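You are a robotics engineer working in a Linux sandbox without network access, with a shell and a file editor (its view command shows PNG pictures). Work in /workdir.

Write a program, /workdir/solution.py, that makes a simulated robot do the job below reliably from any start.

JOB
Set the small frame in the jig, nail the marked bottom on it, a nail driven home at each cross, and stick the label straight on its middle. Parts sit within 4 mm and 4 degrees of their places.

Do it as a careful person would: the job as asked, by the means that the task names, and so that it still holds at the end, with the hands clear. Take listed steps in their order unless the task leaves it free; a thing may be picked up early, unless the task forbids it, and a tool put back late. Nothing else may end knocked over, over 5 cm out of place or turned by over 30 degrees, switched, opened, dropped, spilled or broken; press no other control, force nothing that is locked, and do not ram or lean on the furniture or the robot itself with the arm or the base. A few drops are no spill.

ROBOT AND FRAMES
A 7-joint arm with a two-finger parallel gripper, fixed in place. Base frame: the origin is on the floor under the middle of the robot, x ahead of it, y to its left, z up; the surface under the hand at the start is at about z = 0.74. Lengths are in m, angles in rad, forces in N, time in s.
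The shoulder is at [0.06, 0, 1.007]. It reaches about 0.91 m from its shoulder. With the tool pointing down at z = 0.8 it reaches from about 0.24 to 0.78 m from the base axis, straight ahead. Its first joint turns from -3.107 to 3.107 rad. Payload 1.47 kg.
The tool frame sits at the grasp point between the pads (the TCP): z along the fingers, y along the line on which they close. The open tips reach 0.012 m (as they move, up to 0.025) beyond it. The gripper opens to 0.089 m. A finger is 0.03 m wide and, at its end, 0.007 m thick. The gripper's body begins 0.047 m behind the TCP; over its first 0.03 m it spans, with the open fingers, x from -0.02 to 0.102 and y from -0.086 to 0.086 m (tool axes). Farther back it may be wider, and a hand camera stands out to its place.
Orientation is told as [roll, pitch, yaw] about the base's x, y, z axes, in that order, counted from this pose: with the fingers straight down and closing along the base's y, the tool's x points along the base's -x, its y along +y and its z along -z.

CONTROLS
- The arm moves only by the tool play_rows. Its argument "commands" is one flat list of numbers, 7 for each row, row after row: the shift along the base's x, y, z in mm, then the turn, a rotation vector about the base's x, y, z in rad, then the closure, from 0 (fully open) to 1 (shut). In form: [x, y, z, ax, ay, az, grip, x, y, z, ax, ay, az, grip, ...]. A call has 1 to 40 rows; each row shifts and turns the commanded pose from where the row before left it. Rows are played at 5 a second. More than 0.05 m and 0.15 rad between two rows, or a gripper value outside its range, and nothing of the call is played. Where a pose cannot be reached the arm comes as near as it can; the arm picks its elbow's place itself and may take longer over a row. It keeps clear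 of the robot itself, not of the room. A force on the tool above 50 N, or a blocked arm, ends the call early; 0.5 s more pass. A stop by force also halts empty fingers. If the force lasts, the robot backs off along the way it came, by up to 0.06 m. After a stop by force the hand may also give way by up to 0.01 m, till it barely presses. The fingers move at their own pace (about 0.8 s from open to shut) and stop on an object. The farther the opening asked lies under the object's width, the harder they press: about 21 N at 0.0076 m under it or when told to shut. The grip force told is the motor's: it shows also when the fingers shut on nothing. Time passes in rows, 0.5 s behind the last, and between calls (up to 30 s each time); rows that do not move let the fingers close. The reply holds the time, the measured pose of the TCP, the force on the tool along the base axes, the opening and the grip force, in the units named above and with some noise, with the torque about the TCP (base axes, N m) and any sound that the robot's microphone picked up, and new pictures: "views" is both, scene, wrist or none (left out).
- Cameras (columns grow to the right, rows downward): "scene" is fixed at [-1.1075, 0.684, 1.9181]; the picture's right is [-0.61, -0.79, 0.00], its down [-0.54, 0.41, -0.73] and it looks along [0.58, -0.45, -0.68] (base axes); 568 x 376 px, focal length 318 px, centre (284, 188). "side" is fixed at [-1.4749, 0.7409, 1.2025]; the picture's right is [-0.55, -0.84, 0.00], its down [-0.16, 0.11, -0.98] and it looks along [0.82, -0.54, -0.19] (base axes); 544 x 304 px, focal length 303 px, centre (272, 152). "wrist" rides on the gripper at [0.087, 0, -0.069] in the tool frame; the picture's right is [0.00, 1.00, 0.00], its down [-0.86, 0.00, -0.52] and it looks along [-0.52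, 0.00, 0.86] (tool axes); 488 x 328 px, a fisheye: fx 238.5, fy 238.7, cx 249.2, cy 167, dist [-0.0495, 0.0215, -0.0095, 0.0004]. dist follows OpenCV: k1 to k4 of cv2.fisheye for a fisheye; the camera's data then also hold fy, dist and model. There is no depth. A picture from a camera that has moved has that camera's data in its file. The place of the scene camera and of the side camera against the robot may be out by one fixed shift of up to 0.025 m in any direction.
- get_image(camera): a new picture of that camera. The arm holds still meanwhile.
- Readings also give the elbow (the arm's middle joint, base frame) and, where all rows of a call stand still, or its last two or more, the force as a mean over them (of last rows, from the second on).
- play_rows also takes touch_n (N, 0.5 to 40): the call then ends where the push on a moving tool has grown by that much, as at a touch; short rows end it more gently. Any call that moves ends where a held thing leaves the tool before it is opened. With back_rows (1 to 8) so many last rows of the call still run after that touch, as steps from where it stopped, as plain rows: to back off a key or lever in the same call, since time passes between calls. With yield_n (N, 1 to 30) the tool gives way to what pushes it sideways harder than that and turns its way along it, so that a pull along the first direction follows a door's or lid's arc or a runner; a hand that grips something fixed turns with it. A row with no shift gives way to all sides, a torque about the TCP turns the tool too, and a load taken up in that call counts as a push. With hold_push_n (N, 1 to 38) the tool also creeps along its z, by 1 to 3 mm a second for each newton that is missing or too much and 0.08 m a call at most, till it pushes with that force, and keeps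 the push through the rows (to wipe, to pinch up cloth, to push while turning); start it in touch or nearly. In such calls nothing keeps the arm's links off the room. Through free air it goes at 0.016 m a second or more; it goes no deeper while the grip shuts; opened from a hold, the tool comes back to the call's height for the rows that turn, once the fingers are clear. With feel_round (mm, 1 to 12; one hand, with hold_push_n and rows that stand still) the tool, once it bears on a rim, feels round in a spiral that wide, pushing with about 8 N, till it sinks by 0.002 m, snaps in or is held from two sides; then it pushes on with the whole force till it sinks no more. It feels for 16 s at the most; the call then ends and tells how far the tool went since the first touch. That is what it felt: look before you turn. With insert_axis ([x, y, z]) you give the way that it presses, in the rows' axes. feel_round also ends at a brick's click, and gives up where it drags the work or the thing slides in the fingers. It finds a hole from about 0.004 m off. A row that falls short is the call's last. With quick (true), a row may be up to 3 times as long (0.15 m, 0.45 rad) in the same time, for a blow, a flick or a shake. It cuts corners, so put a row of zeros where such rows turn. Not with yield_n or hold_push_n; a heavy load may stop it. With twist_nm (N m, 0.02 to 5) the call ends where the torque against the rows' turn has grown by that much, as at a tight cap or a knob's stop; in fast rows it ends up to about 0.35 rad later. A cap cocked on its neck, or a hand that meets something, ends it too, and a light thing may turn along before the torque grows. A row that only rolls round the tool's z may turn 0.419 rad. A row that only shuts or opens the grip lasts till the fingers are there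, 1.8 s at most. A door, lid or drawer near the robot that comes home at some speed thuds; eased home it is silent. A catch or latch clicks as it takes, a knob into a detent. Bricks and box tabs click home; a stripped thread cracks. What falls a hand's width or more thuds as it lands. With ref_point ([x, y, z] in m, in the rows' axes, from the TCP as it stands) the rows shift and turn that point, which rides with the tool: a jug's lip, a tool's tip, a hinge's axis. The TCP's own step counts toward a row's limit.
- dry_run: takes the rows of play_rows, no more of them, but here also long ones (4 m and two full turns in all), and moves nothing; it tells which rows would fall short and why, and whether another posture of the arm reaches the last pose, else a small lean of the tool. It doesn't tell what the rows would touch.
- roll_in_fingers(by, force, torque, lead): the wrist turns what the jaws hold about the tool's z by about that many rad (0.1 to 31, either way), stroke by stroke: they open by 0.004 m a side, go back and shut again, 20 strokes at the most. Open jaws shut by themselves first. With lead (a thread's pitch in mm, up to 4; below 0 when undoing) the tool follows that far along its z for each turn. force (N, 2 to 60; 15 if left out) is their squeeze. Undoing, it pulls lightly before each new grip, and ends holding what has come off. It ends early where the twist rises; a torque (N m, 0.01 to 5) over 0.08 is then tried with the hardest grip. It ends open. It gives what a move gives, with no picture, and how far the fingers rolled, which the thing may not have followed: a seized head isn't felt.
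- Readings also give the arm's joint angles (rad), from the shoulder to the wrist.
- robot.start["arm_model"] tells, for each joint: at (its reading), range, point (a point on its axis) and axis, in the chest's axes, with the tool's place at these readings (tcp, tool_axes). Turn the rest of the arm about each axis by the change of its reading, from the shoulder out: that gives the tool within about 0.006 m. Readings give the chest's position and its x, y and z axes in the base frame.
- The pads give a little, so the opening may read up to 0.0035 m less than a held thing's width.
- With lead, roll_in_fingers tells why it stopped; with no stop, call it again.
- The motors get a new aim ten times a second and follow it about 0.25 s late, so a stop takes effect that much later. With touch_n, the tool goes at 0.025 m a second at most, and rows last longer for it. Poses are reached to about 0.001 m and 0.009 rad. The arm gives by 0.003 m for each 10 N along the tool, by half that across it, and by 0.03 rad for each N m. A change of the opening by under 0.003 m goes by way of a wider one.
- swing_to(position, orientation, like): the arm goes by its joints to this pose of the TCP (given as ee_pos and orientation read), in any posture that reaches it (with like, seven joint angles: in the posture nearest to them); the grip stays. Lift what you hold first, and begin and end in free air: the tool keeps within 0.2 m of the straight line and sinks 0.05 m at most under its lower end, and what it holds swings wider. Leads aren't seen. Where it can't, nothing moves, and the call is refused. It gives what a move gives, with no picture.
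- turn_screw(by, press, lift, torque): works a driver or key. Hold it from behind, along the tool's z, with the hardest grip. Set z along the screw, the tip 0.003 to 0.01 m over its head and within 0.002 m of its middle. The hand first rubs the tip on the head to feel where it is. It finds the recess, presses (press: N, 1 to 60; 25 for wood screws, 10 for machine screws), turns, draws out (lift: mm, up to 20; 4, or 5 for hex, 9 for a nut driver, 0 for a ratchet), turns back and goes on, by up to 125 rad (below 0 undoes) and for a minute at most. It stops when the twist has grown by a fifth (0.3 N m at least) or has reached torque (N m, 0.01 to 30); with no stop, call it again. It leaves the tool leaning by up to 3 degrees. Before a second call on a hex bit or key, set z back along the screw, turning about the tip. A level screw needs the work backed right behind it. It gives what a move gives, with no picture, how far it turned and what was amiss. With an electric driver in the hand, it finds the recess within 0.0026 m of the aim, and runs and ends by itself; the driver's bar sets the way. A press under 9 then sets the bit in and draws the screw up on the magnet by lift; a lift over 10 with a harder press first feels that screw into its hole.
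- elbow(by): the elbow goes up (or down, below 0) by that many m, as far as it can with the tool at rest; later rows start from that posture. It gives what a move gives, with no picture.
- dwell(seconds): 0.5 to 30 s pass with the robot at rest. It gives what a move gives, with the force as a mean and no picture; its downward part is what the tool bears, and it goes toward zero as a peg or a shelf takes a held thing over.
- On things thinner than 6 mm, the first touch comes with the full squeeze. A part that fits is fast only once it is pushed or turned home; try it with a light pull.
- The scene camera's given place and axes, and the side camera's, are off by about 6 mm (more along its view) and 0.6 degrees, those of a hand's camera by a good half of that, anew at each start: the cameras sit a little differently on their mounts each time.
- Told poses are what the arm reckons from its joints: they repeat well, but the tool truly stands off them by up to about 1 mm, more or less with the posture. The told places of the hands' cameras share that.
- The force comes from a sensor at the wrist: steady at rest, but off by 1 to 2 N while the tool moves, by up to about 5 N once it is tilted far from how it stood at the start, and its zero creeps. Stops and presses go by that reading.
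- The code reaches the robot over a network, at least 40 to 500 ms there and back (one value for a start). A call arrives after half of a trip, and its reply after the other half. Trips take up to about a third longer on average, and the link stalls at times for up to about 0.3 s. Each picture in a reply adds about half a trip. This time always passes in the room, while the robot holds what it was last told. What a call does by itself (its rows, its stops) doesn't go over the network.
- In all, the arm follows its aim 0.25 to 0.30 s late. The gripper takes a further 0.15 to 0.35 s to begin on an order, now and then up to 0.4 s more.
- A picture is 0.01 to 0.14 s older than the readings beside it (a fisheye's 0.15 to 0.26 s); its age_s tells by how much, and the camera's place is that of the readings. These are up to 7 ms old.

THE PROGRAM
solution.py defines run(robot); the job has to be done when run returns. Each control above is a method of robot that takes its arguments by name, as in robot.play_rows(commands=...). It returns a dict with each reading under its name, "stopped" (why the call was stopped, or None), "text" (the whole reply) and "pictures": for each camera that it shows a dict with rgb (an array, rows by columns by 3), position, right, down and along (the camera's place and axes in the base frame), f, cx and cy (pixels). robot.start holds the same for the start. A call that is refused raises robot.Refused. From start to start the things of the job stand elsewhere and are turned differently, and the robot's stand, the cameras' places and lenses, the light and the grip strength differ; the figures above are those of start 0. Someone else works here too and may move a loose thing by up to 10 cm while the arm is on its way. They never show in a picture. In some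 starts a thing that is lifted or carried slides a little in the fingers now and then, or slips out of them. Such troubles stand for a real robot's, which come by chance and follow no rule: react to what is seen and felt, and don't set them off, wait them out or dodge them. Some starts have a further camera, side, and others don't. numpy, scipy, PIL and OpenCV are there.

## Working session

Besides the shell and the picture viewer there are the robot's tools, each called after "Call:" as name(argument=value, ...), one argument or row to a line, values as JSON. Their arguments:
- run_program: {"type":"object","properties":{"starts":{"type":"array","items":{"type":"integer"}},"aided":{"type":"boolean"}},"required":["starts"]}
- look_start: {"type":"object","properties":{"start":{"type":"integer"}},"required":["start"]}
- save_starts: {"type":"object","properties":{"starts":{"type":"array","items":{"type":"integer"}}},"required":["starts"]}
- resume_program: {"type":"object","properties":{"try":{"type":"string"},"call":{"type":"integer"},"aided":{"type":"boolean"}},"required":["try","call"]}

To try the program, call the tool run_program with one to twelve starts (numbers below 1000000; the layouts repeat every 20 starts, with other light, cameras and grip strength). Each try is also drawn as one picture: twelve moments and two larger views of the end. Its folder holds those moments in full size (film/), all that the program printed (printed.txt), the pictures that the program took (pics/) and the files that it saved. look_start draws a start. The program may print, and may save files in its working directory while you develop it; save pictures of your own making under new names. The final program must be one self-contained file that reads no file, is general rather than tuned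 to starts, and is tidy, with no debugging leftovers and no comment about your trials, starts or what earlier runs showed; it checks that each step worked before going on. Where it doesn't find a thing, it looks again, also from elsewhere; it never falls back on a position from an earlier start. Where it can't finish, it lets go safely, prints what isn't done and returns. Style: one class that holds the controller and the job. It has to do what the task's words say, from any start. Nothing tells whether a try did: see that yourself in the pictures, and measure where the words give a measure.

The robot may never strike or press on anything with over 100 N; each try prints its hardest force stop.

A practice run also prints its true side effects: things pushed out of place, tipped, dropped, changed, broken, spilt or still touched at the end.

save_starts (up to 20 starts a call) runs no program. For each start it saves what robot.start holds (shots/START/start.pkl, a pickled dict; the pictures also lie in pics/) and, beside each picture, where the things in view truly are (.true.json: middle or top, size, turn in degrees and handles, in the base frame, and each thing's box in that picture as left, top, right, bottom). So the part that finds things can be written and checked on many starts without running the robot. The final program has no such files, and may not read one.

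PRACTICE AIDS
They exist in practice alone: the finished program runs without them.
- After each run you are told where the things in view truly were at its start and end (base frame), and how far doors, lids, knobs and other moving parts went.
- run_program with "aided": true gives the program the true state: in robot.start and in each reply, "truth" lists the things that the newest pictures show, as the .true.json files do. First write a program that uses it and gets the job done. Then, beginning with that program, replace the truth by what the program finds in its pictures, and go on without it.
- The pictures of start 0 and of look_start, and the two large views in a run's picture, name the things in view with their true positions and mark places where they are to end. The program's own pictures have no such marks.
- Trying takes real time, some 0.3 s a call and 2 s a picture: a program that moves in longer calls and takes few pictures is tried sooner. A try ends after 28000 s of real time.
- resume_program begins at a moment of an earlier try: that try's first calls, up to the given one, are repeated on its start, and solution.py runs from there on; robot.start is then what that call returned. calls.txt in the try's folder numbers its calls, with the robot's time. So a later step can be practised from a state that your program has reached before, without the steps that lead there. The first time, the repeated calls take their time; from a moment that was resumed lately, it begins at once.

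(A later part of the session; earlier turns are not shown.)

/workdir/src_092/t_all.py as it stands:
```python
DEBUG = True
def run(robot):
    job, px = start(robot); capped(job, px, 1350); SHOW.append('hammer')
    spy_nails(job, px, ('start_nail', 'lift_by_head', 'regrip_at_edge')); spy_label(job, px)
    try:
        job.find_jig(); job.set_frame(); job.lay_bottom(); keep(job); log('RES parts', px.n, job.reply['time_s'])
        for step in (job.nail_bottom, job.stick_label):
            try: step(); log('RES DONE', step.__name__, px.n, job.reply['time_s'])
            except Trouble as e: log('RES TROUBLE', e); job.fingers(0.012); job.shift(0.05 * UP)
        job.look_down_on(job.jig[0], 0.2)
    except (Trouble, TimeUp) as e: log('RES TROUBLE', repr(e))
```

```bash
cd /workdir; cat src/c_motion.py src/d_parts.py
```

```text
class Trouble(Exception):
    """A step of the job could not be done."""


class TrayJob:
    """The arm's controller and the steps of the job."""

    def __init__(self, robot):
        self.robot = robot
        self.reply = robot.start
        self.model = {key: np.array(value) for key, value in robot.start["arm_model"].items()}
        self.chest = np.array(robot.start["chest position"])
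        self.shoulder = self.chest + self.model["point"][0]
        self.aim = self.tool()
        self.closure = 0.0
        self.mount = np.zeros(6)
        self.bench = 0.74
        self.jig = self.bottom = self.block = None
        self.overview = []
        self.nails = {}
        self.unloaded = np.zeros(3)

    # Readings and moves

    def tool(self):
        axes = Rotation.from_euler("xyz", self.reply["orientation"]).as_matrix() @ TOOL_DOWN
        return np.array(self.reply["ee_pos"]), axes

    def force(self):
        return np.array(self.reply.get("mean force", self.reply["force"]))

    def opening(self):
        return self.reply["gripper_width"]

    def outward(self, point):
        """The heading from the shoulder to a point."""
        return heading(point - self.shoulder)

    def rows(self, poses, step):
        """The rows that lead from the commanded pose through these poses."""
        rows, (position, axes) = [], self.aim
        for pose in poses:
            shift, rotation = pose[0] - position, turn_between(axes, pose[1])
            count = int(max(np.linalg.norm(shift) / step, np.linalg.norm(rotation) / 0.14)) + 1
            rows += [[*(1000 * shift / count), *(rotation / count), self.closure]] * count
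            position, axes = pose
        return rows

    def follow(self, poses, step=0.045, rest=0, **options):
        """Moves through poses, then rests for some rows. Tells whether nothing stopped it."""
        rows = self.rows(poses, step) + [[0, 0, 0, 0, 0, 0, self.closure]] * rest
        for first in range(0, len(rows), 40):
            commands = [float(value) for row in rows[first:first + 40] for value in row]
            self.reply = self.robot.play_rows(commands=commands, **options)
            if self.reply["stopped"]:
                self.aim = self.tool()
                return False
        self.aim = poses[-1] if poses else self.aim
        return True

    def move(self, position, axes=None, **options):
        return self.follow([(position, self.aim[1] if axes is None else axes)], **options)

    def shift(self, by, **options):
        return self.move(self.aim[0] + by, **options)

    def rest(self, rows=3):
        self.follow([], rest=rows)

    def settle(self, position, axes=None, step=0.02):
        """Moves to a pose in free air and takes out what the arm is left off by."""
        axes = self.aim[1] if axes is None else axes
        self.move(position, axes, step=step, rest=2)
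        if (np.linalg.norm(self.tool()[0] - position) > 0.0012
                or np.linalg.norm(turn_between(self.tool()[1], axes)) > 0.012):
            self.aim = self.tool()
            self.move(position, axes, rest=2)
        if np.linalg.norm(self.tool()[0] - position) > 0.004:
            raise Trouble("the arm does not reach where it has to go")

    def travel(self, position, axes=None, height=0.15):
        """Goes up to a height over the bench, across, and down. The camera never turns inward."""
        axes = self.aim[1] if axes is None else axes
        self.aim = self.tool()
        here = self.aim[0]
        top = max(self.bench + height, min(here[2], position[2]))
        start, end = (np.r_[point[:2], max(point[2], top)] for point in (here, position))
        way = [(start, self.aim[1]), (end, axes), (position, axes)]
        if np.linalg.norm(turn_between(self.aim[1], axes)) > 2:
            way.insert(1, ((start + end) / 2, pointing_down(self.outward(end))))
        return self.follow(way, rest=2)

    def fingers(self, opening):
        """Sets the opening, and waits until the fingers are there or press on something."""
        self.closure = 1 - opening / FULL_OPENING
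        self.rest(1)
        for _ in range(5):
            before = self.opening()
            self.rest(2)
            steady = abs(self.opening() - before) < 0.0006
            if steady and (abs(self.opening() - opening) < 0.002 or self.reply["finger_force"] > 12):
                return

    def touch(self, by, force=1.5, step=0.001):
        """Moves slowly by this much at most. Tells whether the tool met something on the way."""
        met = not self.shift(by, step=step, touch_n=force)
        self.rest(2)
        return met

    def push(self):
        """The force on the tool, less what it read in free air."""
        return self.force() - self.unloaded

    def bear(self, more, shift=0.0, **options):
        """Changes the work's push on the tool by this force, allowing for how the arm gives."""
        (_, axes), jacobian = self.kinematics(np.array(self.reply["joint angles"]))
        give = jacobian @ (more @ jacobian[:3] / JOINT_STIFFNESS)
        position = self.aim[0] + shift - give[:3] - axes @ (TOOL_GIVE * (more @ axes))
        return self.move(position, turn(-give[3:]) @ self.aim[1], step=0.006, rest=2, **options)

    def feel_height(self, point, axes):
        """The height of the surface near a point, felt with the shut fingertips."""
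        self.travel(point + (FINGERTIP + 0.007) * UP, axes, height=0.1)
        if not self.touch(-0.014 * UP):
            raise Trouble("a surface is not where it was seen")
        height = self.tool()[0][2] - FINGERTIP
        self.shift(0.02 * UP)
        return height

    # Postures

    def kinematics(self, joints):
        """The tool's pose at these joint angles, and how it shifts and turns with each of them."""
        model = self.model
        origin, axes, pivots, hinges = self.chest, np.eye(3), [], []
        for point, axis, angle in zip(model["point"], model["axis"], joints - model["at"]):
            pivots.append(origin + axes @ point)
            hinges.append(axes @ axis)
            axes = axes @ turn(axis, angle)
            origin = pivots[-1] - axes @ point
        tcp = origin + axes @ model["tcp"]
        jacobian = np.hstack([np.cross(hinges, tcp - pivots), hinges]).T
        return (tcp, axes @ model["tool_axes"].T), jacobian

    def joints_for(self, pose, joints):
        """The joint angles, starting from the given ones, that come nearest to a pose."""
        weights = np.repeat([1, 0.3], 3)
        for _ in range(40):
            (tcp, axes), jacobian = self.kinematics(joints)
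            error = weights * np.r_[pose[0] - tcp, turn_between(axes, pose[1])]
            if np.linalg.norm(error) < 0.001:
                break
            jacobian = weights[:, None] * jacobian
            change = jacobian.T @ np.linalg.solve(jacobian @ jacobian.T + 1e-4 * np.eye(6), error)
            change /= max(1, np.abs(change).max() / 0.3)
            joints = np.clip(joints + change, *self.model["range"].T)
        return joints

    def swing(self, pose, joints):
        """Goes to a pose in the posture nearest to these joint angles, part of the way by rows if need be."""
        angles = Rotation.from_matrix(pose[1] @ TOOL_DOWN).as_euler("xyz")
        for share in (0.4, 0.6, 1.0, 1.0):
            try:
                self.reply = self.robot.swing_to(
                    position=pose[0].tolist(), orientation=angles.tolist(), like=joints.tolist())
                break
            except self.robot.Refused:
                position, axes = self.aim
                self.move(position + share * (pose[0] - position) + 0.03 * UP,
                          turn(turn_between(axes, pose[1]), share) @ axes, rest=2)
        self.aim = self.tool()

    def stand_upright(self, yaw):
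        """Swings, high over the bench, to the posture for working from above toward yaw."""
        self.move(np.r_[self.aim[0][:2], max(self.aim[0][2], self.bench + 0.2)])
        position = np.r_[(self.shoulder + 0.45 * level(yaw))[:2], self.bench + 0.3]
        pose = (position, pointing_down(yaw))
        self.swing(pose, self.joints_for(pose, np.array([yaw, 0, 0, 1.9, 0, 1.2, 0])))

    # Looking

    def look(self):
        picture = self.robot.get_image(camera="wrist")["pictures"]["wrist"]
        return make_view(picture, self.opening(), self.mount)

    def look_at(self, point, distance, yaw, pitch):
        """A picture with the point a little above its middle, clear of the fingers."""
        axes = pointing_down(yaw, pitch)
        self.travel(point - axes @ (CAMERA_AXES @ [0, -0.25 * distance, distance] + CAMERA_PLACE), axes)
        return self.look()

    def look_down_on(self, point, distance=0.38):
        pitch = np.clip(2.5 * (np.linalg.norm((point - self.shoulder)[:2]) - 0.47), 0.1, 0.7)
        return self.look_at(point, distance, self.outward(point), pitch)

    def survey(self):
        """Pictures of the bench on both sides of the jig."""
        return [self.look_down_on(at(self.jig, x, y))
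                for x, y in ((0.3, 0.03), (0, -0.03), (-0.28, -0.06))]

    def find_jig(self):
        """Finds the jig, and from views of it the bench's height and how the camera is mounted."""
        ahead = self.outward(self.aim[0])
        self.stand_upright(ahead)
        self.fingers(0)
        for yaw in ahead + np.array([0, 0.5, -0.5, -1.0, 1.0, 1.5, -1.5]):
            centre = np.r_[(self.shoulder + 0.5 * level(yaw))[:2], self.bench + JIG.height]
            self.jig = search([self.look_down_on(centre)], JIG, centre, 0.3, yaw - np.pi / 2, "xyzw", 0.55)
            if self.jig is None:
                continue
            away = heading(self.jig[1][:, 1])
            views = [self.look_at(at(self.jig, x, 0, 0.02), 0.27, away + side, pitch)
                     for x, side, pitch in ((0, 0, 0.45), (0.1, -1.0, 0.2), (0, -1.9, -0.2),
                                            (0, 0, -0.1), (0, 1.9, -0.2), (-0.1, 1.0, 0.2))]
            self.overview = self.survey()
            pose, share, mount = fit(views + self.overview, JIG, self.jig, "xyzw",
                                     (10, 8, 6, 4, 3, 2, 1.5), self.mount)
            if share > 0.6:
                self.jig, self.mount, self.bench = pose, mount, pose[0][2] - JIG.height
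                return
        raise Trouble("the jig was not found")

    def spot(self, views, part, near, reach, raised=0.0):
        """The pose of a part that the views show near a point, or None."""
        centre = np.r_[near[:2], self.bench + part.height + raised]
        return search(views, part, centre, reach, heading(self.jig[1][:, 0]), "xyzw",
                      tilts=(0.15, 0.45) if part is FRAME else ())

    def still_lies(self, part, pose):
        """Whether a look from where the hand stands shows a part at this pose."""
        seen, share, _ = fit([self.look()], part, pose, "xyzw", (3, 2, 1.5))
        return share > 0.7 and np.linalg.norm(seen[0] - pose[0]) < 0.008

    def locate(self, part, near=None, raised=0.0):
        """Looks at a part from two sides, and searches the bench if it is not where expected."""
        for attempt in range(3):
            if near is None or attempt:
                if attempt:
                    self.overview = self.survey()
                rough = self.spot(self.overview, part, self.jig[0], 0.55)
                if rough is None:
                    continue
                near, raised = rough[0], max(0, rough[0][2] - self.bench - part.height)
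            target = np.r_[near[:2], self.bench + part.height + raised]
            across = level(self.outward(near) + np.pi / 2)
            views = [self.look_down_on(target + side * across, 0.22) for side in (0.06, -0.06)]
            pose = self.spot(views, part, near, 0.11, raised)
            if pose is not None:
                return fit(views, part, pose, "xyzuvw", (3, 2, 1.5))[0]
        raise Trouble(f"the {part.name} was not found")

    # The frame

    def is_seated(self, pose, height):
        """Whether a part lies square and level in the jig, with its top this high over the plate."""
        position, axes = relative(self.jig, pose)
        return (np.all(np.abs(position - [0, 0, height]) < [0.0025, 0.003, 0.003])
                and np.linalg.norm(turn_between(np.eye(3), axes)) < 0.025)

    def set_frame(self):
        frame = self.locate(FRAME)
        for aside in (0, 0, 0, 0.04, -0.04, 0, 0.04, -0.04):
            grip = self.take_frame(frame, aside)
            if grip is not None:
                self.lower_frame(grip)
            self.fingers(0.03)
            self.shift(-0.07 * self.aim[1][:, 2])
            self.fingers(0)
            frame = (self.locate(FRAME, at(self.tool(), y=-0.055)) if grip is None
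                     else self.locate(FRAME, self.jig[0], JIG.height))
            if self.is_seated(frame, FRAME.height):
                return
        raise Trouble("the frame does not sit in the jig")

    def take_frame(self, frame, aside):
        """Carries the frame over the jig by its near wall. Returns its pose in the tool's, or None."""
        self.fingers(0.034)
        position, axes = combine(frame, (np.array([aside, -0.055, FINGERTIP - 0.027]), pointing_down(0)))
        self.travel(position - 0.05 * axes[:, 2], axes)
        if not self.still_lies(FRAME, frame):
            return None
        if not self.move(position, step=0.005, touch_n=4, rest=2):
            return None
        self.fingers(0)
        if not 0.008 < self.opening() < 0.016:
            return None
        grip = relative(self.tool(), frame)
        above = self.carrying((at(self.jig, 0, -0.006, STOP_HEIGHT + 0.07), self.jig[1]), grip)
        lifted = np.r_[position[:2], max(above[0][2], position[2] + 0.04)]
        self.follow([(lifted, axes), (lifted, above[1]), above], step=0.022, rest=3)
        if self.opening() < 0.008:
            return None
        view = self.look()
        pose, _, _ = best([
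            fit([view], FRAME, combine(self.tool(), (grip[0] + [0, 0, slid], grip[1])), "xyzuv", reaches)
            for slid in (0, 0.006, 0.012, 0.018) for reaches in (WIDE_REACHES, WIDE_REACHES[2:])])
        return relative(self.tool(), pose)

    @staticmethod
    def carrying(pose, grip):
        """The tool's pose that gives a held part this pose."""
        axes = pose[1] @ grip[1].T
        return pose[0] - axes @ grip[0], axes

    def lower_frame(self, grip):
        """Dips one end between the stops, feels for the stop there, levels and lowers the frame."""
        along, away, _ = self.jig[1].T
        corner = np.array([FRAME.boxes[0][1], 0, -FRAME.height])
        grip = (at(grip, *corner), grip[1])
        start = at(self.jig, POCKET[0] - 0.005, -0.006, STOP_HEIGHT)
        tilted = self.jig[1] @ turn([0, 1, 0], 0.07)
        self.settle(*self.carrying((start + 0.008 * UP, tilted), grip))
        self.touch(-0.014 * UP, 3, 0.002)
        self.touch(0.009 * along, 1.5, 0.0005)
        corner = combine(self.tool(), grip)[0] - 0.001 * along
        self.aim = self.tool()
        self.move(*self.carrying((corner, self.jig[1]), grip), step=0.002)
        self.touch(-0.02 * UP, 4, 0.003)
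        self.touch(0.012 * away, 3)
        self.shift(-0.001 * away)
        self.touch(-0.032 * UP, 5, 0.002)

    # The bottom

    def lay_bottom(self):
        bottom = self.locate(BOTTOM)
        for _ in range(3):
            laid = self.carry_bottom(bottom)
            self.stand_upright(self.outward(self.aim[0]))
            self.fingers(0)
            bottom = (self.locate(BOTTOM, self.jig[0], 0.013) if laid
                      else self.locate(BOTTOM, bottom[0]))
            if np.linalg.norm(within(self.jig, bottom[0])[:2]) < 0.05:
                return self.square_bottom(bottom)
        raise Trouble("the bottom could not be brought to the jig")

    def carry_bottom(self, bottom):
        """Takes the bottom by its near edge and lets it down on the frame, far edge first."""
        width, thickness, depth = 2 * BOTTOM.boxes[0][3], -BOTTOM.boxes[0][4], 0.025

        def holding(edge, yaw, dip):
            axes = pointing_along(yaw, dip, 1)
            return edge + (depth - FINGERTIP) * axes[:, 2], axes

        yaw = heading(bottom[1][:, 1])
        joints = np.array([self.outward(bottom[0]) + 0.2, 0.1, 0.2, 2.1, -1.5, 0.8, 0.45])
        self.stand_upright(self.outward(bottom[0]))
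        self.swing((at(bottom, 0, -0.13, 0.21), pointing_along(yaw, 0.5, 1)), joints)
        self.fingers(0.022)
        edge = at(bottom, 0, -width / 2, -thickness / 2)
        position, axes = holding(edge + 0.004 * UP, yaw, 0.3)
        self.move(position - 0.045 * level(yaw) + 0.08 * UP, axes, rest=2)
        if not self.still_lies(BOTTOM, bottom):
            return False
        self.settle(position - 0.045 * level(yaw))
        if self.move(position, step=0.005, touch_n=3):
            self.move(*holding(edge + width * np.sin(0.13) * UP, yaw, 0.13), step=0.003)
            self.fingers(0)
        if not 0.003 < self.opening() < 0.01:
            self.fingers(0.022)
            self.move(position - 0.045 * level(yaw), step=0.01)
            self.shift(0.12 * UP)
            return False

        yaw, dip = heading(self.jig[1][:, 1]), 0.7
        rim = at(self.jig, 0, POCKET[1] - 0.024, FRAME.height)
        slope = pointing_along(yaw, dip, 1)
        near = rim - width * slope[:, 2] + thickness / 2 * np.cross(slope[:, 2], slope[:, 0]) * -1
        self.shift(0.05 * UP, step=0.01)
        self.move(*holding(np.r_[self.aim[0][:2], near[2] + 0.035], yaw, dip), step=0.02)
        self.move(*holding(near + 0.03 * UP, yaw, dip), step=0.025, rest=2)
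        if self.opening() < 0.003:
            return False
        self.touch(-0.04 * UP, 1.5, 0.002)
        self.let_down(rim, yaw, dip, width, depth)
        return True

    def let_down(self, rim, yaw, dip, width, depth):
        """With the far edge on the rim, lowers the near edge on the lower finger and draws it out."""
        axes = pointing_along(yaw, dip, 1)
        under = -np.sin(dip) * level(yaw) - np.cos(dip) * UP
        start = self.tool()[0]
        self.aim = self.tool()

        def near_edge(angle):
            return width * (np.sin(angle) * UP - np.cos(angle) * level(yaw))

        opening = 0.034
        self.fingers(opening)
        base = start - near_edge(dip) - (opening - 0.006) / 2 * under
        self.follow([(base + near_edge(angle), axes) for angle in np.linspace(dip - 0.12, -0.03, 8)],
                    step=0.004)
        self.shift(-0.035 * level(yaw), step=0.005)
        self.shift(0.1 * UP)

    def square_bottom(self, bottom):
        """Pushes the bottom off an end stop and against the far stop, and feels that it lies flat."""
        along, away, _ = self.jig[1].T
        axes = pointing_down(heading(away))
        top = FRAME.height - BOTTOM.boxes[0][4]
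        for _ in range(4):
            x, y, _ = within(self.jig, bottom[0])
            if abs(x) > 0.002:
                side = np.sign(x)
                self.travel(at(self.jig, x + side * 0.125, y, STOP_HEIGHT + 0.0015 + FINGERTIP), axes, 0.11)
                self.touch(-side * along * (abs(x) + 0.0125), 6, 0.002)
                self.shift(0.003 * side * along + 0.02 * UP)
            self.travel(at(self.jig, 0, y - 0.088, top - 0.008 + FINGERTIP), axes, 0.11)
            self.touch((0.02 - y) * away, 5, 0.002)
            self.shift(-0.005 * away)
            heights = [self.feel_height(at(self.jig, x, 0, top), axes) for x in (-0.08, 0.08)]
            bottom = self.locate(BOTTOM, self.jig[0], 0.013)
            if self.is_seated(bottom, top) and np.ptp(heights) < 0.0018:
                self.bottom = (np.r_[bottom[0][:2], np.mean(heights)], turn(UP, heading(bottom[1][:, 0])))
                return
        raise Trouble("the bottom does not lie square on the frame")
```

```bash
cd /workdir; cat src/e_nails.py; cat src/proxy.py src/t_all.py
```

```text
    # The nails

    def nail_bottom(self):
        """Stands a nail on each cross and then drives them all, until none is missing."""
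        self.find_block()
        holes = list(HOLES)
        for _ in range(4):
            for cross in CROSSES:
                if cross not in self.nails:
                    self.stand_nail(cross, holes)
            if self.nails and "standing" in self.nails.values():
                self.drive_nails()
            if [self.nails.get(cross) for cross in CROSSES] == ["home"] * len(CROSSES):
                return
        raise Trouble("not every cross has a nail driven home")

    def stand_nail(self, cross, holes):
        """Stands a nail on a cross: one from the block, or one that has fallen."""
        for attempt in range(5):
            grip = self.fetch_stray_nail(everywhere=not holes) if attempt or not holes else None
            if grip is None and not holes:
                return
            grip = grip or self.take_nail(holes)
            if grip is not None and self.start_nail(at(self.bottom, *cross), grip):
                self.nails[cross] = "standing"
                return

    def find_block(self):
        position, axes = self.locate(BLOCK)
        block = (np.r_[position[:2], self.bench + BLOCK.height], turn(UP, heading(axes[:, 0])))
        views = [self.look_at(at(block, z=0.01), 0.19, self.outward(block[0]) + side, 0.1)
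                 for side in (1.2, -1.2)]
        self.block = fit(views, BLOCK, block, "xyzw", (3, 2, 1.5))[0]

    def upright(self):
        """The axes of a standing nail, and of the tool that presses on it."""
        return pointing_down(heading(self.jig[1][:, 0]))

    @staticmethod
    def nail_grip(head):
        """The pose of a held nail's point in the tool's, with its head at this place."""
        axes = turn([0, 1, 0], -NAIL_SLANT)
        return head + NAIL_LENGTH * axes[:, 2], axes

    def holds_nail(self):
        return 0.0022 < self.opening() < 0.0045

    def take_nail(self, holes):
        """Draws a nail from the block, and strikes off emptied holes. Returns the grip, or None."""
        grip = self.nail_grip(np.array([-0.007, 0, FINGERTIP - 0.0127]))
        for _ in range(6):
            self.fingers(0.012)
            position, axes = self.carrying((at(self.block, *holes[0], -HOLE_DEPTH), self.upright()), grip)
            self.travel(position + 0.04 * UP, axes, height=0.125)
            if not self.still_lies(BLOCK, self.block):
                self.find_block()
                continue
            self.settle(position)
            self.fingers(0)
            gripped = self.holds_nail()
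            self.shift(0.015 * UP, step=0.005, rest=2)
            if self.holds_nail() or not gripped:
                holes.pop(0)
                break
        return grip if self.holds_nail() else None

    def start_nail(self, cross, grip):
        """Presses the held nail into the wood and lets go. Tells whether it was held to the end."""
        reach = np.linalg.norm((cross - self.shoulder)[:2])
        bearing = turn(UP, np.clip(8 * (reach - 0.65), 0, 0.45)) @ self.jig[1]
        along, away, _ = bearing.T
        cross = cross - 0.001 * away
        axes = turn(along, -NAIL_LEAN) @ pointing_down(heading(along))
        pose = self.carrying((cross + 0.012 * UP, axes), grip)
        self.travel(*pose, height=0.12)
        self.settle(*pose)
        self.unloaded = self.force()
        if not (self.holds_nail() and self.touch(-0.022 * UP)):
            return False
        gone = self.push_nail(cross, grip, along, away)
        if gone < 0.0065 and self.holds_nail():
            self.fingers(0.008)
            self.shift((0.009 - gone) * UP, step=0.002)
            self.fingers(0)
            self.push_nail(cross, grip, along, away)
        held = self.holds_nail()
        self.fingers(0.012)
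        self.shift(0.04 * UP, step=0.01)
        return held

    def push_nail(self, cross, grip, along, away):
        """Pushes till the fingers are near the wood, then eases off. Returns how far they went.

        A push to the side lays the shank against a pad, so that the nail slides less easily.
        """
        start = self.tool()[0][2]
        friction = NAIL_FRICTION * self.reply["finger_force"]
        for _ in range(70):
            position, axes = combine(self.tool(), grip)
            astray = position + axes[:, 2] * (cross - position)[2] / axes[2, 2] - cross
            clear = at(self.tool(), -0.015, 0, FINGERTIP)[2] - cross[2]
            down = self.push()[2]
            if down > START_FORCE or clear < 0.002 or not self.holds_nail():
                break
            aside = np.clip(down + 1 - friction, min(NAIL_SHEAR * down, 4), 7)
            aside *= down > 4 and astray @ away < 0.0045
            self.bear((2.5 if down < 6.5 else 1.1) * UP - 0.8 * (aside + self.push() @ away) * away,
                      -0.5 * (astray @ along) * along)
        self.rest(6)
        for down in self.push()[2] * np.array([1, 0.6, 0.2]):
            self.bear(0.8 * (down * UP - self.push()))
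        return start - self.tool()[0][2]

    # The hammer

    def find_hammer(self):
        along, away = (heading(axis) for axis in self.jig[1].T[:2])
        centre = np.r_[self.block[0][:2], self.bench + HAMMER.height]
        for attempt in range(3):
            if attempt:
                self.overview = self.survey()
            for place, _ in candidates(self.overview, HAMMER, centre, 0.3, along, 1 + attempt):
                views = [self.look_at(place, 0.2, away + side, pitch)
                         for side, pitch in ((0, 0.5), (-1.3, -0.3), (-1.3, 0.3))]
                hammer = search(views, HAMMER, place, 0.03, along, "xyw")
                if hammer is not None:
                    return hammer
        raise Trouble("the hammer was not found")

    def holds_hammer(self):
        return 0.019 < self.opening() < 0.026

    def take_hammer(self):
        """Grips the hammer's head with the peen against the palm. Returns the tool's pose there."""
        for _ in range(3):
            self.fingers(0)
            position, axes = self.find_hammer()
            top = position + HAMMER.boxes[1][5] * UP
            self.fingers(0.045)
            self.travel(top + 0.035 * UP, pointing_down(heading(axes[:, 0])))
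            if self.move(top - (PALM - 0.004) * UP, step=0.005, touch_n=3) and self.touch(-0.008 * UP, 2):
                self.aim = self.tool()
                self.fingers(0)
                if self.holds_hammer():
                    return self.tool()
                self.fingers(0.045)
            self.move(top + 0.05 * UP, step=0.02)
        raise Trouble("the hammer could not be gripped")

    def carry_hammer(self, position, axes):
        self.travel(position, axes, height=self.bottom[0][2] + NAIL_LENGTH + 0.075 - self.bench)
        if not self.holds_hammer():
            raise Trouble("the hammer slipped from the fingers")

    def drive_nails(self):
        """Presses all standing nails home with the hammer's face, and puts the hammer back."""
        stand = self.take_hammer()
        self.shift(0.03 * UP, step=0.01)
        reach = stand[0][2] - self.bench
        try:
            pressed = {cross: self.press_on(at(self.bottom, *cross), reach, DRIVE_FORCE)
                       for cross, state in self.nails.items() if state == "standing"}
            _, wood = self.press_on(self.bottom[0], reach, 20)
        finally:
            self.carry_hammer(stand[0] + 0.035 * UP, stand[1])
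            self.touch(-0.04 * UP, 3, 0.002)
            self.fingers(0.045)
            self.shift(0.09 * UP, step=0.02)
        for cross, (first, last) in pressed.items():
            log('RES   heights', np.round(np.array([first - wood, last - wood]) * 1e3, 1))
            if first - wood < 0.004:
                del self.nails[cross]
            elif last - wood < 0.0015:
                self.nails[cross] = "home"

    def press_on(self, point, reach, force):
        """Presses on what stands on a point until the hammer sinks no more.

        Returns the tool's heights when half of the force was first borne, and at the end.
        """
        start = point + (reach + NAIL_LENGTH + 0.02) * UP
        self.carry_hammer(start, self.upright())
        self.unloaded = self.force()
        for depth, step in ((0.019, 0.002), (0.01, 0.0006), (0.022, 0.0015)):
            if self.touch(-depth * UP, step=step):
                break
        borne, pressed = [], []
        for step in range(90):
            push = self.push()
            more = min(force - push[2], 7 if push[2] > 14 else 4)
            free = self.bear(np.r_[-0.4 * push[:2] * (step > 5), more])
            height = self.tool()[0][2]
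            if self.push()[2] > force / 2:
                borne.append(height)
            if self.push()[2] > force - 3 or not free:
                pressed.append(height)
            if len(pressed) > 3 and pressed[-4] - height < 0.00015:
                break
        self.move(np.r_[self.tool()[0][:2], start[2]], self.upright(), step=0.01)
        if not borne:
            raise Trouble("the hammer finds nothing to bear on")
        return borne[0], borne[-1]

    # A nail that has fallen

    def height_at(self, point):
        """The height of the uppermost known surface at a point's place."""
        tops = [self.bench]
        for part, pose in ((JIG, self.jig), (BOTTOM, self.bottom), (BLOCK, self.block)):
            x, y, _ = within(pose, point)
            tops += [pose[0][2] + top for x0, x1, y0, y1, _, top in part.boxes
                     if x0 < x < x1 and y0 < y < y1]
        return max(tops)

    def stray_nails(self, everywhere):
        """Looks over the bottom or all the work. Yields the model and middle of what may be a nail."""
        away = heading(self.jig[1][:, 1])
        between = np.r_[(self.block[0] + self.jig[0])[:2] / 2, self.bench]
        places = (self.bottom[0], between, self.block[0])
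        views = [self.look_at(place, 0.23, away, 0.2) for place in places[:3 if everywhere else 1]]
        levels = ((NAIL_ON_PALE, self.bottom[0], 0.12), (NAIL_ON_PALE, self.block[0], 0.07),
                  (NAIL_ON_DARK, between + 0.09 * self.jig[1][:, 0], 0.19),
                  (NAIL_ON_DARK, self.jig[0], 0.17), (NAIL_ON_DARK, at(self.jig, z=STOP_HEIGHT), 0.14))
        for model, centre, reach in levels if everywhere else levels[:1]:
            for nail in candidates(views, model, centre + NAIL_RADIUS * UP, reach, away, 16):
                if (all(abs(self.height_at(at(nail, 0, y)) - centre[2]) < 0.001 for y in (-0.003, 0.003))
                        and all(np.linalg.norm(at(self.bottom, *cross) - nail[0]) > 0.028
                                for cross, state in self.nails.items() if state == "standing")):
                    yield model, nail[0]

    def fetch_stray_nail(self, everywhere):
        """Finds a lying nail and takes it up point downward. Returns the grip on it, or None."""
        self.fingers(0)
        for model, place in self.stray_nails(everywhere):
            for guess in (1, -1, 1, -1):
                views = [self.look_at(place, 0.18, self.outward(place) + side, 0.2) for side in (-0.8, 0.8)]
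                nail = lying_nail(views, model, place)
                log("RES   stray", self.robot.rel(place)[0], nail and self.robot.rel(nail[0])[0])
                if nail is None:
                    break
                place = nail[0]
                grip = self.lift_by_head(place, guess * nail[1][:, 0])
                if grip is not None:
                    return self.regrip_at_edge(grip)
        return None

    def lift_by_head(self, middle, toward_head):
        """Pinches a lying nail's head with the very tips of the fingers. Returns the grip, or None."""
        camera = toward_head * np.sign(toward_head @ level(self.outward(middle)))
        position = middle + 0.005 * toward_head + (FINGERTIP - NAIL_RADIUS) * UP
        self.fingers(0.009)
        self.travel(position + 0.02 * UP, pointing_down(heading(camera)))
        self.settle(position + 0.005 * UP)
        self.unloaded = self.force()
        self.touch(-0.009 * UP)
        for _ in range(3):
            self.bear((2.5 - self.push()[2]) * UP)
        self.fingers(0)
        grip = relative(self.tool(), (middle, pointing_down(heading(toward_head))))
        if self.holds_nail():
            self.shift(0.005 * UP, step=0.002, rest=3)
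        if not self.holds_nail():
            self.fingers(0.009)
            self.shift(0.02 * UP)
            self.fingers(0)
            return None
        return grip

    def regrip_at_edge(self, grip):
        """Lays the nail with its head over the bottom's end, grips it well there and swings it down."""
        along, axes = self.jig[1][:, 0], self.upright()
        edge = at(self.bottom, BOTTOM.boxes[0][1], -0.049)
        head = edge + 0.007 * along + 0.001 * UP
        position, holding = self.carrying((head - NAIL_LENGTH / 2 * along, axes), grip)
        self.travel(position + 0.008 * UP, holding, height=0.11)
        self.settle(position + 0.005 * UP)
        if not self.holds_nail():
            return None
        self.touch(-0.009 * UP)
        self.fingers(0.009)
        self.shift(0.008 * UP)

        held = np.array([-0.0095, 0, FINGERTIP - 0.012])

        def head_at(point, pitch):
            pitched = axes @ turn([0, 1, 0], pitch)
            return point - pitched @ held, pitched

        self.travel(*head_at(head + 0.025 * UP, 0), height=0.11)
        self.settle(*head_at(head + 0.015 * UP, 0))
        self.settle(*head_at(head, 0), step=0.005)
        self.fingers(0)
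        self.shift(0.01 * UP, step=0.005)
        if not self.holds_nail():
            return None
        self.follow([head_at(edge + 0.025 * along + 0.035 * UP, 0.9),
                     head_at(edge + 0.025 * along + 0.015 * UP, 0.9)], step=0.01)
        self.follow([head_at(edge + 0.012 * along + 0.016 * UP, 0.7),
                     head_at(edge + 0.0013 * along + 0.016 * UP, NAIL_SLANT)], step=0.001, rest=2)
        self.shift(0.005 * along + 0.005 * UP)
        return self.nail_grip(held) if self.holds_nail() else None


# ---- development only
import sys, pickle
np.set_printoptions(precision=4, suppress=True, linewidth=170)
LOG = []
def log(*a):
    LOG.append(' '.join(str(x) for x in a)); open('log.txt', 'w').write('\n'.join(LOG) + '\n')
LOW = {'follow','move','shift','rest','settle','travel','fingers','run','look','swing','look_at','look_down_on','<listcomp>','call','main','<module>','load','do','g','bear','press'}
class Proxy:
    def __init__(s, robot):
        s.r = robot; s.start = robot.start; s.Refused = robot.Refused; s.job = None; s.n = 0; s.last = ''
        if 'arm_model' not in s.start:
            s.start = dict(robot.dwell(seconds=0.5)); s.start['arm_model'] = pickle.load(open('/workdir/shots/0/start.pkl', 'rb'))['arm_model']
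    def rel(s, p):
        j = s.job.jig if s.job is not None and s.job.jig is not None else (np.zeros(3), np.eye(3))
        d = (np.array(p) - j[0] * [1, 1, 0]) @ j[1] * 1e3
        return f"({d[0]:.1f},{d[1]:.1f},{d[2]:.1f})", j
    def __getattr__(s, name):
        def call(**k):
            r = getattr(s.r, name)(**k); s.n += 1
            f = sys._getframe(1); who = []
            while f is not None and len(who) < 2:
                if f.f_code.co_name not in LOW and f.f_globals is globals(): who.append(f.f_code.co_name)
                f = f.f_back
            line = f"{s.n} {'<'.join(who)} "
            if 'ee_pos' in r:
                t, j = s.rel(r['ee_pos']); F = np.array(r.get('mean force', r['force'])) @ j[1]
                line += f"t{r['time_s']:.0f} T{t} F({F[0]:.1f},{F[1]:.1f},{F[2]:.1f}) w{r['gripper_width']*1e3:.1f} g{r['finger_force']:.0f}"
                if "press_on" in who: line += f" e{(r['ee_pos'][2] - s.job.aim[0][2]) * 1e3:.1f}"
                if name == 'swing_to' or r['stopped']: line += f" q{np.round(r['joint angles'],2)} {(r['stopped'] or '')[:130]}"
                if r.get('heard'): line += f" HEARD {r['heard']}"
                for t in r.get('truth', []):
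                    if 'nail' in t['name'] and np.linalg.norm(np.array(t['centre']) - r['ee_pos']) < 0.07 and t['centre'][2] > 0.78: line += f" n{s.rel(t['centre'])[0]}t{t['tilt']}z{t['foot_top_z'][0]}"
            else:
                line += name + ' ' + (r.get('text', '')[:300].replace('\n', '|') if name == 'dry_run' else '')
                for t in r.get('truth', []):
                    if any(n in t['name'] for n in SHOW) and not ('nail' in t['name'] and abs(t['centre'][2] - 0.774) < 0.002):
                        j = s.rel(t['centre']); line += f" | {t['name'].split()[-1]}{j[0]} y{t['yaw']-np.degrees(heading(j[1][1][:,0])):.0f} t{t['tilt']}"
            log(line)
            return r
        return call
SHOW = ['frame', 'bottom', 'nail', 'paper']
def pose_text(px, pose):
    t, j = px.rel(pose[0]); return f"{t} y{np.degrees(heading(pose[1][:,0])-heading(j[1][:,0])):.1f} t{np.degrees(np.arccos(min(1,pose[1][2,2]))):.1f}"
def spy(px):
    g = globals(); fit0, search0 = g['fit'], g['search']
    def fit1(views, part, *a, **k):
        r = fit0(views, part, *a, **k); log(f"   fit {part.name} {pose_text(px, r[0])} share {r[1]:.2f}", '' if r[2] is None else r[2] * 1e3); return r
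    def search1(views, part, *a, **k):
        r = search0(views, part, *a, **k); log(f"   search {part.name}", r and pose_text(px, r)); return r
    g['fit'], g['search'] = fit1, search1
def start(robot):
    px = Proxy(robot); px.job = TrayJob(px); spy(px); return px.job, px
def true_layout(job, robot):
    tr = {t['name']: t for t in robot.start['truth']}
    for t in robot.get_image(camera='scene')['truth']: tr[t['name']] = t
    b = tr['marked bottom']; R = turn(UP, np.radians(b['yaw']))
    job.jig = (np.r_[b['centre'][:2], 0.752] + R @ [0.2995, -0.0603, 0], R)
    return tr
def layout0(job):
    R = turn(UP, np.radians(-45)); job.jig = (np.array([0.154, 0.748, 0.752]) + R @ [0.2995, -0.0603, 0], R)
    job.closure = max(0, 1 - job.opening() / FULL_OPENING)
def true_nail(job, near, within_=0.03):
    ts = [t for t in job.reply.get('truth', []) if 'nail' in t['name'] and np.linalg.norm((np.array(t['centre']) - near)[:2]) < within_]
    return min(ts, key=lambda t: np.linalg.norm((np.array(t['centre']) - near)[:2])) if ts else None
def fine(job, p, tol=0.00025):
    job.move(p, rest=2)
    for k in range(12):
        e = p - job.tool()[0]
        if abs(e[2]) < tol and np.linalg.norm(e) < 0.0012: break
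        job.shift(e * 0.8, rest=1)
    job.aim = (p, job.aim[1])
def keep(job):
    pickle.dump({k: v for k, v in vars(job).items() if k not in ('robot', 'reply') and not callable(v)} | {'joints': job.reply['joint angles']}, open('state.pkl', 'wb'))
def restore(robot):
    import glob
    job, px = start(robot); here = job.tool()[0]
    for f in sorted(glob.glob('/workdir/runs/*/state.pkl'), reverse=True):
        s = pickle.load(open(f, 'rb'))
        if np.abs(np.array(s.pop('joints')) - robot.start['joint angles']).max() < 0.0015: vars(job).update(s); return job, px
    raise RuntimeError('no state')
def spy_nails(job, px, names):
    def spy_on(name):
        f = getattr(job, name)
        def g(*a):
            n0 = px.n; r = f(*a); job.follow([], rest=1, views='wrist'); tip = at(job.tool(), z=FINGERTIP); t = true_nail(job, tip, 0.03)
            log(f"RES {name} {px.n - n0} calls t{job.reply['time_s']:.0f} ->", r if r is None or isinstance(r, bool) else 'ok', f"w{job.opening()*1e3:.1f} g{job.reply['finger_force']:.0f}", t and f"{px.rel(t['centre'])[0]} t{t['tilt']} {t['foot_top_z']} hand{np.round(within(job.tool(), np.array(t['centre']))*1e3,1)}")
            return r
        setattr(job, name, g)
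    for name in names: spy_on(name)
DEBUG = False
class TimeUp(Exception): pass
def capped(job, px, limit):
    f = job.follow
    def g(*a, **k):
        if job.reply['time_s'] > limit: raise TimeUp()
        return f(*a, **k)
    job.follow = g
def spy_label(job, px):
    for name in ('peel_label', 'lay_label', 'press_label'):
        def wrap(f, name):
            def g(*a):
                r = f(*a); lab(job, px, f'{name} {r}'); return r
            return g
        setattr(job, name, wrap(getattr(job, name), name))
def lab(job, px, what):
    job.follow([], rest=1, views='wrist')
    for t in job.reply.get('truth', []):
        if t['name'].endswith('label') or 'bottom' in t['name']:
            j = px.rel(t['centre']); what += f" | {t['name']} {j[0]} y{t['yaw']-np.degrees(heading(j[1][1][:,0])):.0f} t{t['tilt']}"
    log('RES', what)
def run(robot):
    job, px = start(robot); capped(job, px, 1650); SHOW.append('hammer')
    spy_nails(job, px, ('start_nail', 'lift_by_head', 'regrip_at_edge')); spy_label(job, px)
    try:
        job.find_jig(); job.set_frame(); job.lay_bottom(); keep(job); log('RES parts', px.n, job.reply['time_s'])
        job.nail_bottom(); log('RES DONE nails', px.n, job.reply['time_s'])
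        job.stick_label(); log('RES DONE label', px.n, job.reply['time_s'])
    except (Trouble, TimeUp) as e: log('RES TROUBLE', repr(e))
```

```bash
cd /workdir; cat src/b_geom.py; ls; ls dev; cat dev/w.sh dev/ed.py
```

```text
def turn(axis, angle=1.0):
    return Rotation.from_rotvec(np.asarray(axis) * angle).as_matrix()


def turn_between(start, end):
    return Rotation.from_matrix(end @ start.T).as_rotvec()


def heading(direction):
    return np.arctan2(direction[1], direction[0])


def level(yaw):
    """The level unit vector with this heading."""
    return np.array([np.cos(yaw), np.sin(yaw), 0.0])


def pointing_down(yaw, pitch=0.0):
    """Tool axes with the camera toward yaw and the fingers pitched from straight down that way."""
    return turn(UP, yaw + np.pi) @ turn([0, 1, 0], pitch) @ TOOL_DOWN


def pointing_along(yaw, dip, camera_side):
    """Tool axes with one finger over the other, pointing toward yaw and dipping by dip."""
    z = np.cos(dip) * level(yaw) - np.sin(dip) * UP
    x = camera_side * level(yaw + np.pi / 2)
    return np.array([x, np.cross(z, x), z]).T


def at(pose, x=0.0, y=0.0, z=0.0):
    """The point with these coordinates in a pose."""
    return pose[0] + pose[1] @ [x, y, z]


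def within(pose, point):
    """The coordinates of a point in a pose."""
    return (point - pose[0]) @ pose[1]


def combine(pose, local):
    """A pose that is given in another one."""
    return at(pose, *local[0]), pose[1] @ local[1]


def relative(pose, other):
    """The other pose as seen from the first."""
    return within(pose, other[0]), pose[1].T @ other[1]


def make_view(picture, opening, mount):
    """A wrist picture with its camera's model and a mask that leaves out the gripper."""
    left, _, right = np.linalg.svd(np.array([picture[k] for k in ("right", "down", "along")]).T)
    rgb = np.asarray(picture["rgb"], np.float32)
    view = SimpleNamespace(
        told=(np.array(picture["position"], float), left @ right), dist=np.array(picture["dist"]),
        focal=np.array([picture["f"], picture["fy"]]),
        centre=np.array([picture["cx"], picture["cy"]]) - 0.5,
        image=cv2.GaussianBlur(np.log(rgb + 12), (0, 0), 0.6), pose=(CAMERA_PLACE, CAMERA_AXES))
    view.free = np.zeros(rgb.shape[:2], np.uint8)
    cv2.circle(view.free, tuple(int(c) for c in view.centre), int(0.97 * view.focal[0]), 1, -1)
    view.free[:2] = view.free[int(view.centre[1] + 0.52 * view.focal[1]):] = 0
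    tip = 0.028 - 0.011 * (opening / FULL_OPENING) ** 2
    outline = [(-0.003, tip), (0.011, tip), (0.03, -0.015), (0.055, -0.05), (-0.008, -0.05)]
    for side in (1, -1):
        corners = [(x, side * (opening / 2 + y), z) for x in (-0.017, 0.017) for y, z in outline]
        cv2.fillConvexPoly(view.free, cv2.convexHull(project(view, corners).astype(np.int32)), 0)
    remount(view, mount)
    return view


def remount(view, mount):
    """Corrects the camera's told pose by a shift and a turn in its own axes."""
    view.pose = (at(view.told, *mount[:3]), view.told[1] @ turn(mount[3:]))


def project(view, points):
    local = within(view.pose, np.asarray(points))
    across = np.hypot(local[..., 0], local[..., 1]) + 1e-12
    angle = np.minimum(np.arctan2(across, local[..., 2]), 1.4)
    radius = angle * np.polyval([*view.dist[::-1], 1], angle ** 2)
    return local[..., :2] * (radius / across)[..., None] * view.focal + view.centre


def pick(image, pixels, method=cv2.INTER_CUBIC):
    pixels = pixels.astype(np.float32)
    return cv2.remap(image, pixels[..., 0], pixels[..., 1], method)


def top_view(views, pose, reach, pitch):
    """The log colours on the plane of a pose, out to reach, and where any view shows them."""
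    steps = np.arange(-round(reach / pitch), round(reach / pitch) + 1) * pitch
    points = pose[0] + steps[None, :, None] * pose[1][:, 0] + steps[:, None, None] * pose[1][:, 1]
    total = weights = 0
    for view in views:
        pixels = project(view, points)
        weight = pick(view.free, pixels, cv2.INTER_NEAREST) / np.linalg.norm(
            points - view.pose[0], axis=-1) ** 8
        total = total + pick(view.image, pixels) * weight[..., None]
        weights = weights + weight
    return (total / (weights[..., None] + 1e-12)).astype(np.float32), weights > 0, points


def candidates(views, part, centre, reach, facing, count=4):
    """The level poses within reach of centre, at its height, where a part's marks show best."""
    pitch = part.pitch * (2 if reach > 0.2 else 1)
    margin = round(np.abs(part.marks).max() / pitch) + 4
    colours, seen, _ = top_view(views, (centre, np.eye(3)), reach + margin * pitch, pitch)
    layers = np.dstack([colours @ part.colour, seen]).astype(np.float32)
    size = len(seen)
    inner = size - 2 * margin
    steps = (np.arange(inner) - inner // 2) * pitch
    near = np.hypot(*np.meshgrid(steps, steps)) < reach
    peaks = []
    for yaw in facing + np.arange(-0.5, 0.5, 1 / 60) * np.pi:
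        warp = cv2.getRotationMatrix2D((size // 2, size // 2), np.degrees(yaw), 1)
        sums = cv2.integral(cv2.warpAffine(layers, warp, (size, size)))

        def mean(rectangle):
            xs, ys = margin + np.sort(np.floor(np.reshape(rectangle, (2, 2)) / pitch + 1)).astype(int)
            corner = [sums[y:y + inner, x:x + inner] for y in ys for x in xs]
            value, count = np.moveaxis(corner[0] - corner[1] - corner[2] + corner[3], -1, 0)
            return np.where(count > 0.5 * np.ptp(xs) * np.ptp(ys), value / (count + 1e-6), np.nan)

        contrasts = np.array([mean(more) - mean(less) for more, less in part.marks])
        score = near * np.nan_to_num(np.minimum(contrasts, 2 * contrasts.min(0)).mean(0))
        highest = (score > part.contrast) & (score == cv2.dilate(score, np.ones((15, 15))))
        peaks += [(score[row, column], centre + turn(UP, yaw) @ [steps[column], steps[row], 0], yaw)
                  for row, column in np.argwhere(highest)]
    poses = []
    for _, position, yaw in sorted(peaks, key=lambda peak: -peak[0]):
        if len(poses) < count and all(np.linalg.norm(position - pose[0]) > 25 * part.pitch for pose in poses):
            poses.append((position, turn(UP, yaw)))
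    return poses


def edge_points(boxes):
    """Points along all edges of the boxes, and the direction of the edge at each."""
    points, directions = [], []
    for box in np.reshape(boxes, (-1, 3, 2)):
        for axis in range(3):
            count = int((box[axis, 1] - box[axis, 0]) / 0.003)
            spans = [np.unique(span) for span in box]
            spans[axis] = np.linspace(*box[axis], count + 2)[1:-1]
            points.append(np.stack(np.meshgrid(*spans), -1).reshape(-1, 3))
            directions.append(np.tile(np.eye(3)[axis], (len(points[-1]), 1)))
    return np.vstack(points), np.vstack(directions)


def in_sight(points, eye, boxes):
    rays = eye - points + 1e-9
    clear = np.ones(len(points), bool)
    for box in np.reshape(boxes, (-1, 3, 2)):
        if np.ptp(box, axis=1).min() > 0:
            low, high = (box[:, 0] + 2e-4 - points) / rays, (box[:, 1] - 2e-4 - points) / rays
            clear &= np.maximum(np.minimum(low, high).max(1), 0) >= np.maximum(low, high).min(1)
    return clear


def find_edges(view, points, directions, reach):
    """For each model point: the pixel of the nearest strong edge, its normal and its strength."""
    pixels = project(view, points)
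    along = project(view, points + 0.001 * directions) - pixels
    length = np.linalg.norm(along, axis=1)
    along /= length[:, None] + 1e-9
    normal = along[:, ::-1] * [1, -1]
    steps = np.arange(-reach - 0.5, reach + 0.51, 0.25)
    lines = pixels[:, None] + normal[:, None] * steps[None, :, None]
    profile = sum(pick(view.image, lines + k * along[:, None]) for k in (-1, 0, 1)) / 3
    slope, steps = np.linalg.norm(profile[:, 4:] - profile[:, :-4], axis=2), steps[2:-2]
    peak = np.argmax(slope * np.exp(-0.5 * (steps / reach) ** 2), axis=1)
    inside = np.clip(peak, 1, len(steps) - 2)
    before, top, after = (slope[np.arange(len(peak)), inside + k] for k in (-1, 0, 1))
    fraction = np.clip(0.5 * (before - after) / np.minimum(before + after - 2 * top, -1e-6), -1, 1)
    usable = pick(view.free, lines, cv2.INTER_NEAREST).all(1) & (length > 0.25)
    edge = pixels + normal * (steps[inside] + 0.25 * fraction)[:, None]
    return edge, normal, np.where(peak == inside, top, 0), usable


def fit(views, part, pose, freedoms="xyw", reaches=(8, 5, 3, 2, 1.5), mount=None):
    """Fits a part's edges to the pictures. Freedoms: shifts x, y, z and turns u, v, w about them.

    Returns the pose, the share of the edges in sight that agree with it, and the camera's mount,
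    which is fitted as well if one is given.
    """
    points, directions = edge_points(part.boxes)
    chosen = ["xyzuvw".index(freedom) for freedom in freedoms]

    def place(values):
        change = np.zeros(6)
        change[chosen] = values[:len(chosen)]
        if mount is not None:
            for view in views:
                remount(view, mount + values[len(chosen):])
        return at(pose, *change[:3]), pose[1] @ turn(change[3:])

    def misses(values):
        position, axes = place(values)
        return np.concatenate([
            ((project(view, position + model @ axes.T) - edge) * normal).sum(1)
            for view, model, edge, normal, _ in found])

    values = np.zeros(len(chosen) + (0 if mount is None else 6))
    for reach in reaches:
        position, axes = place(values)
        found, expected = [], 0
        for view in views:
            edge, normal, strength, usable = find_edges(
                view, position + points @ axes.T, directions @ axes.T, reach)
            usable &= in_sight(points, within((position, axes), view.pose[0]), part.boxes)
            kept = usable & (strength > 0.05)
            found.append((view, points[kept], edge[kept], normal[kept], strength[kept]))
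            expected += usable.sum()
        weights = np.minimum(np.concatenate([entry[-1] for entry in found]) / 0.25, 1)
        if len(weights) < 20:
            return pose, 0.0, mount
        values = least_squares(lambda v: np.r_[misses(v) * weights, 10 * v], values, loss="cauchy",
                               f_scale=0.2 * reach, x_scale=0.001, max_nfev=15).x
    share = (np.abs(misses(values)) < 0.8).sum() / expected
    return place(values), share, None if mount is None else mount + values[len(chosen):]


def best(fits):
    return max(fits, key=lambda found: found[1], default=(None, 0, None))


def search(views, part, centre, reach, facing, freedoms="xyw", least=0.45, tilts=()):
    """The pose of a part near centre, if at least that share of its edges bears it out.

    Where no level pose fits well, the part is tried leaning to each side by these tilts.
    """
    poses = candidates(views, part, centre, reach, facing)
    pose, share, _ = best([fit(views, part, pose, freedoms) for pose in poses])
    if share < 0.75 and tilts:
        poses = poses[:2] + candidates(views, part, centre + 0.03 * UP, reach, facing, 2)
        pose, share, _ = best([
            fit(views, part, (position + 0.06 * tilt * UP, axes @ turn(level(side), tilt)),
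                "xyzuvw", WIDE_REACHES)
            for position, axes in poses for tilt in tilts for side in np.arange(4) * np.pi / 2])
        least += 0.15
    return pose if share >= least else None


def lying_nail(views, model, near):
    """The pose of a nail that each view shows near a point, x toward its wider end, or None."""
    found = [candidates(some, model, near, 0.015, 0) for some in (views, views[:1], views[1:])]
    if not all(found) or any(abs(within(found[0][0], poses[0][0])[1]) > 0.002 for poses in found):
        return None
    nail = found[0][0]
    marks = top_view(views, nail, 0.02, 0.0005)[0] @ model.colour
    line, beside = (marks[rows].mean(0) - np.median(marks) for rows in ([39, 40, 41], [36, 37, 43, 44]))
    shift = np.argmax(np.convolve(line - 0.5 * np.median(line[25:55]), np.ones(49), "valid"))
    wider = beside[shift + 43:shift + 49].mean() > beside[shift:shift + 6].mean()
    return at(nail, (shift - (17.5 if wider else 14.5)) * 0.0005), nail[1] @ turn(UP, 0 if wider else np.pi)
__pycache__
build.sh
dev
pics
runs
shots
solution.py
src
src_092
src_fingertip
start0
all.sh
base.py
blk.py
cal0.npy
crop.py
drop.py
drv.py
drv2.py
ed.py
edges.py
exp1.py
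exp2.py
exp3.py
exp4.py
exp5.py
ham.py
inhand.py
kin.py
l.sh
lab.py
labtest.py
labtest2.py
lean.py
lean2.py
logs.sh
mont.py
names.py
o.png
off.py
ortho.py
rel.py
seam.sh
seat.py
sh2.sh
show.sh
slide.py
sn.py
t1.py
t2.py
t3.py
t4.py
t5.py
t6.py
t7.py
t8.py
tilt.py
v.sh
var.py
vis.py
w.sh
# w.sh RUNDIR FROM TO [width]: compact lines by call number
grep -v "   fit\|   search" /workdir/runs/$1/log.txt | sed 's/ q\[[^]]*\] stopped in row/ STOP/; s/: the force on the tool changed.*/ touch/; s/the arm was blocked.*measured one/BLOCKED/; s/get_image//; s/<nail_bottom//; s/<fetch_stray_nail//; s/start_nail/sn/; s/press_down<drive_home/pd/; s/drive_home/dh/' | awk -v a=$2 -v b=$3 '($1+0>=a && $1+0<=b)' | cut -c1-${4:-100}
def sub(f,a,b):
    s=open('/workdir/src/'+f).read(); assert s.count(a)==1,(f,a,s.count(a)); open('/workdir/src/'+f,'w').write(s.replace(a,b))
def between(f,a,b,new):
    s=open('/workdir/src/'+f).read(); assert s.count(a)==1,(f,a,s.count(a)); i=s.index(a); j=s.index(b,i) if b else len(s); open('/workdir/src/'+f,'w').write(s[:i]+new+s[j:])
```

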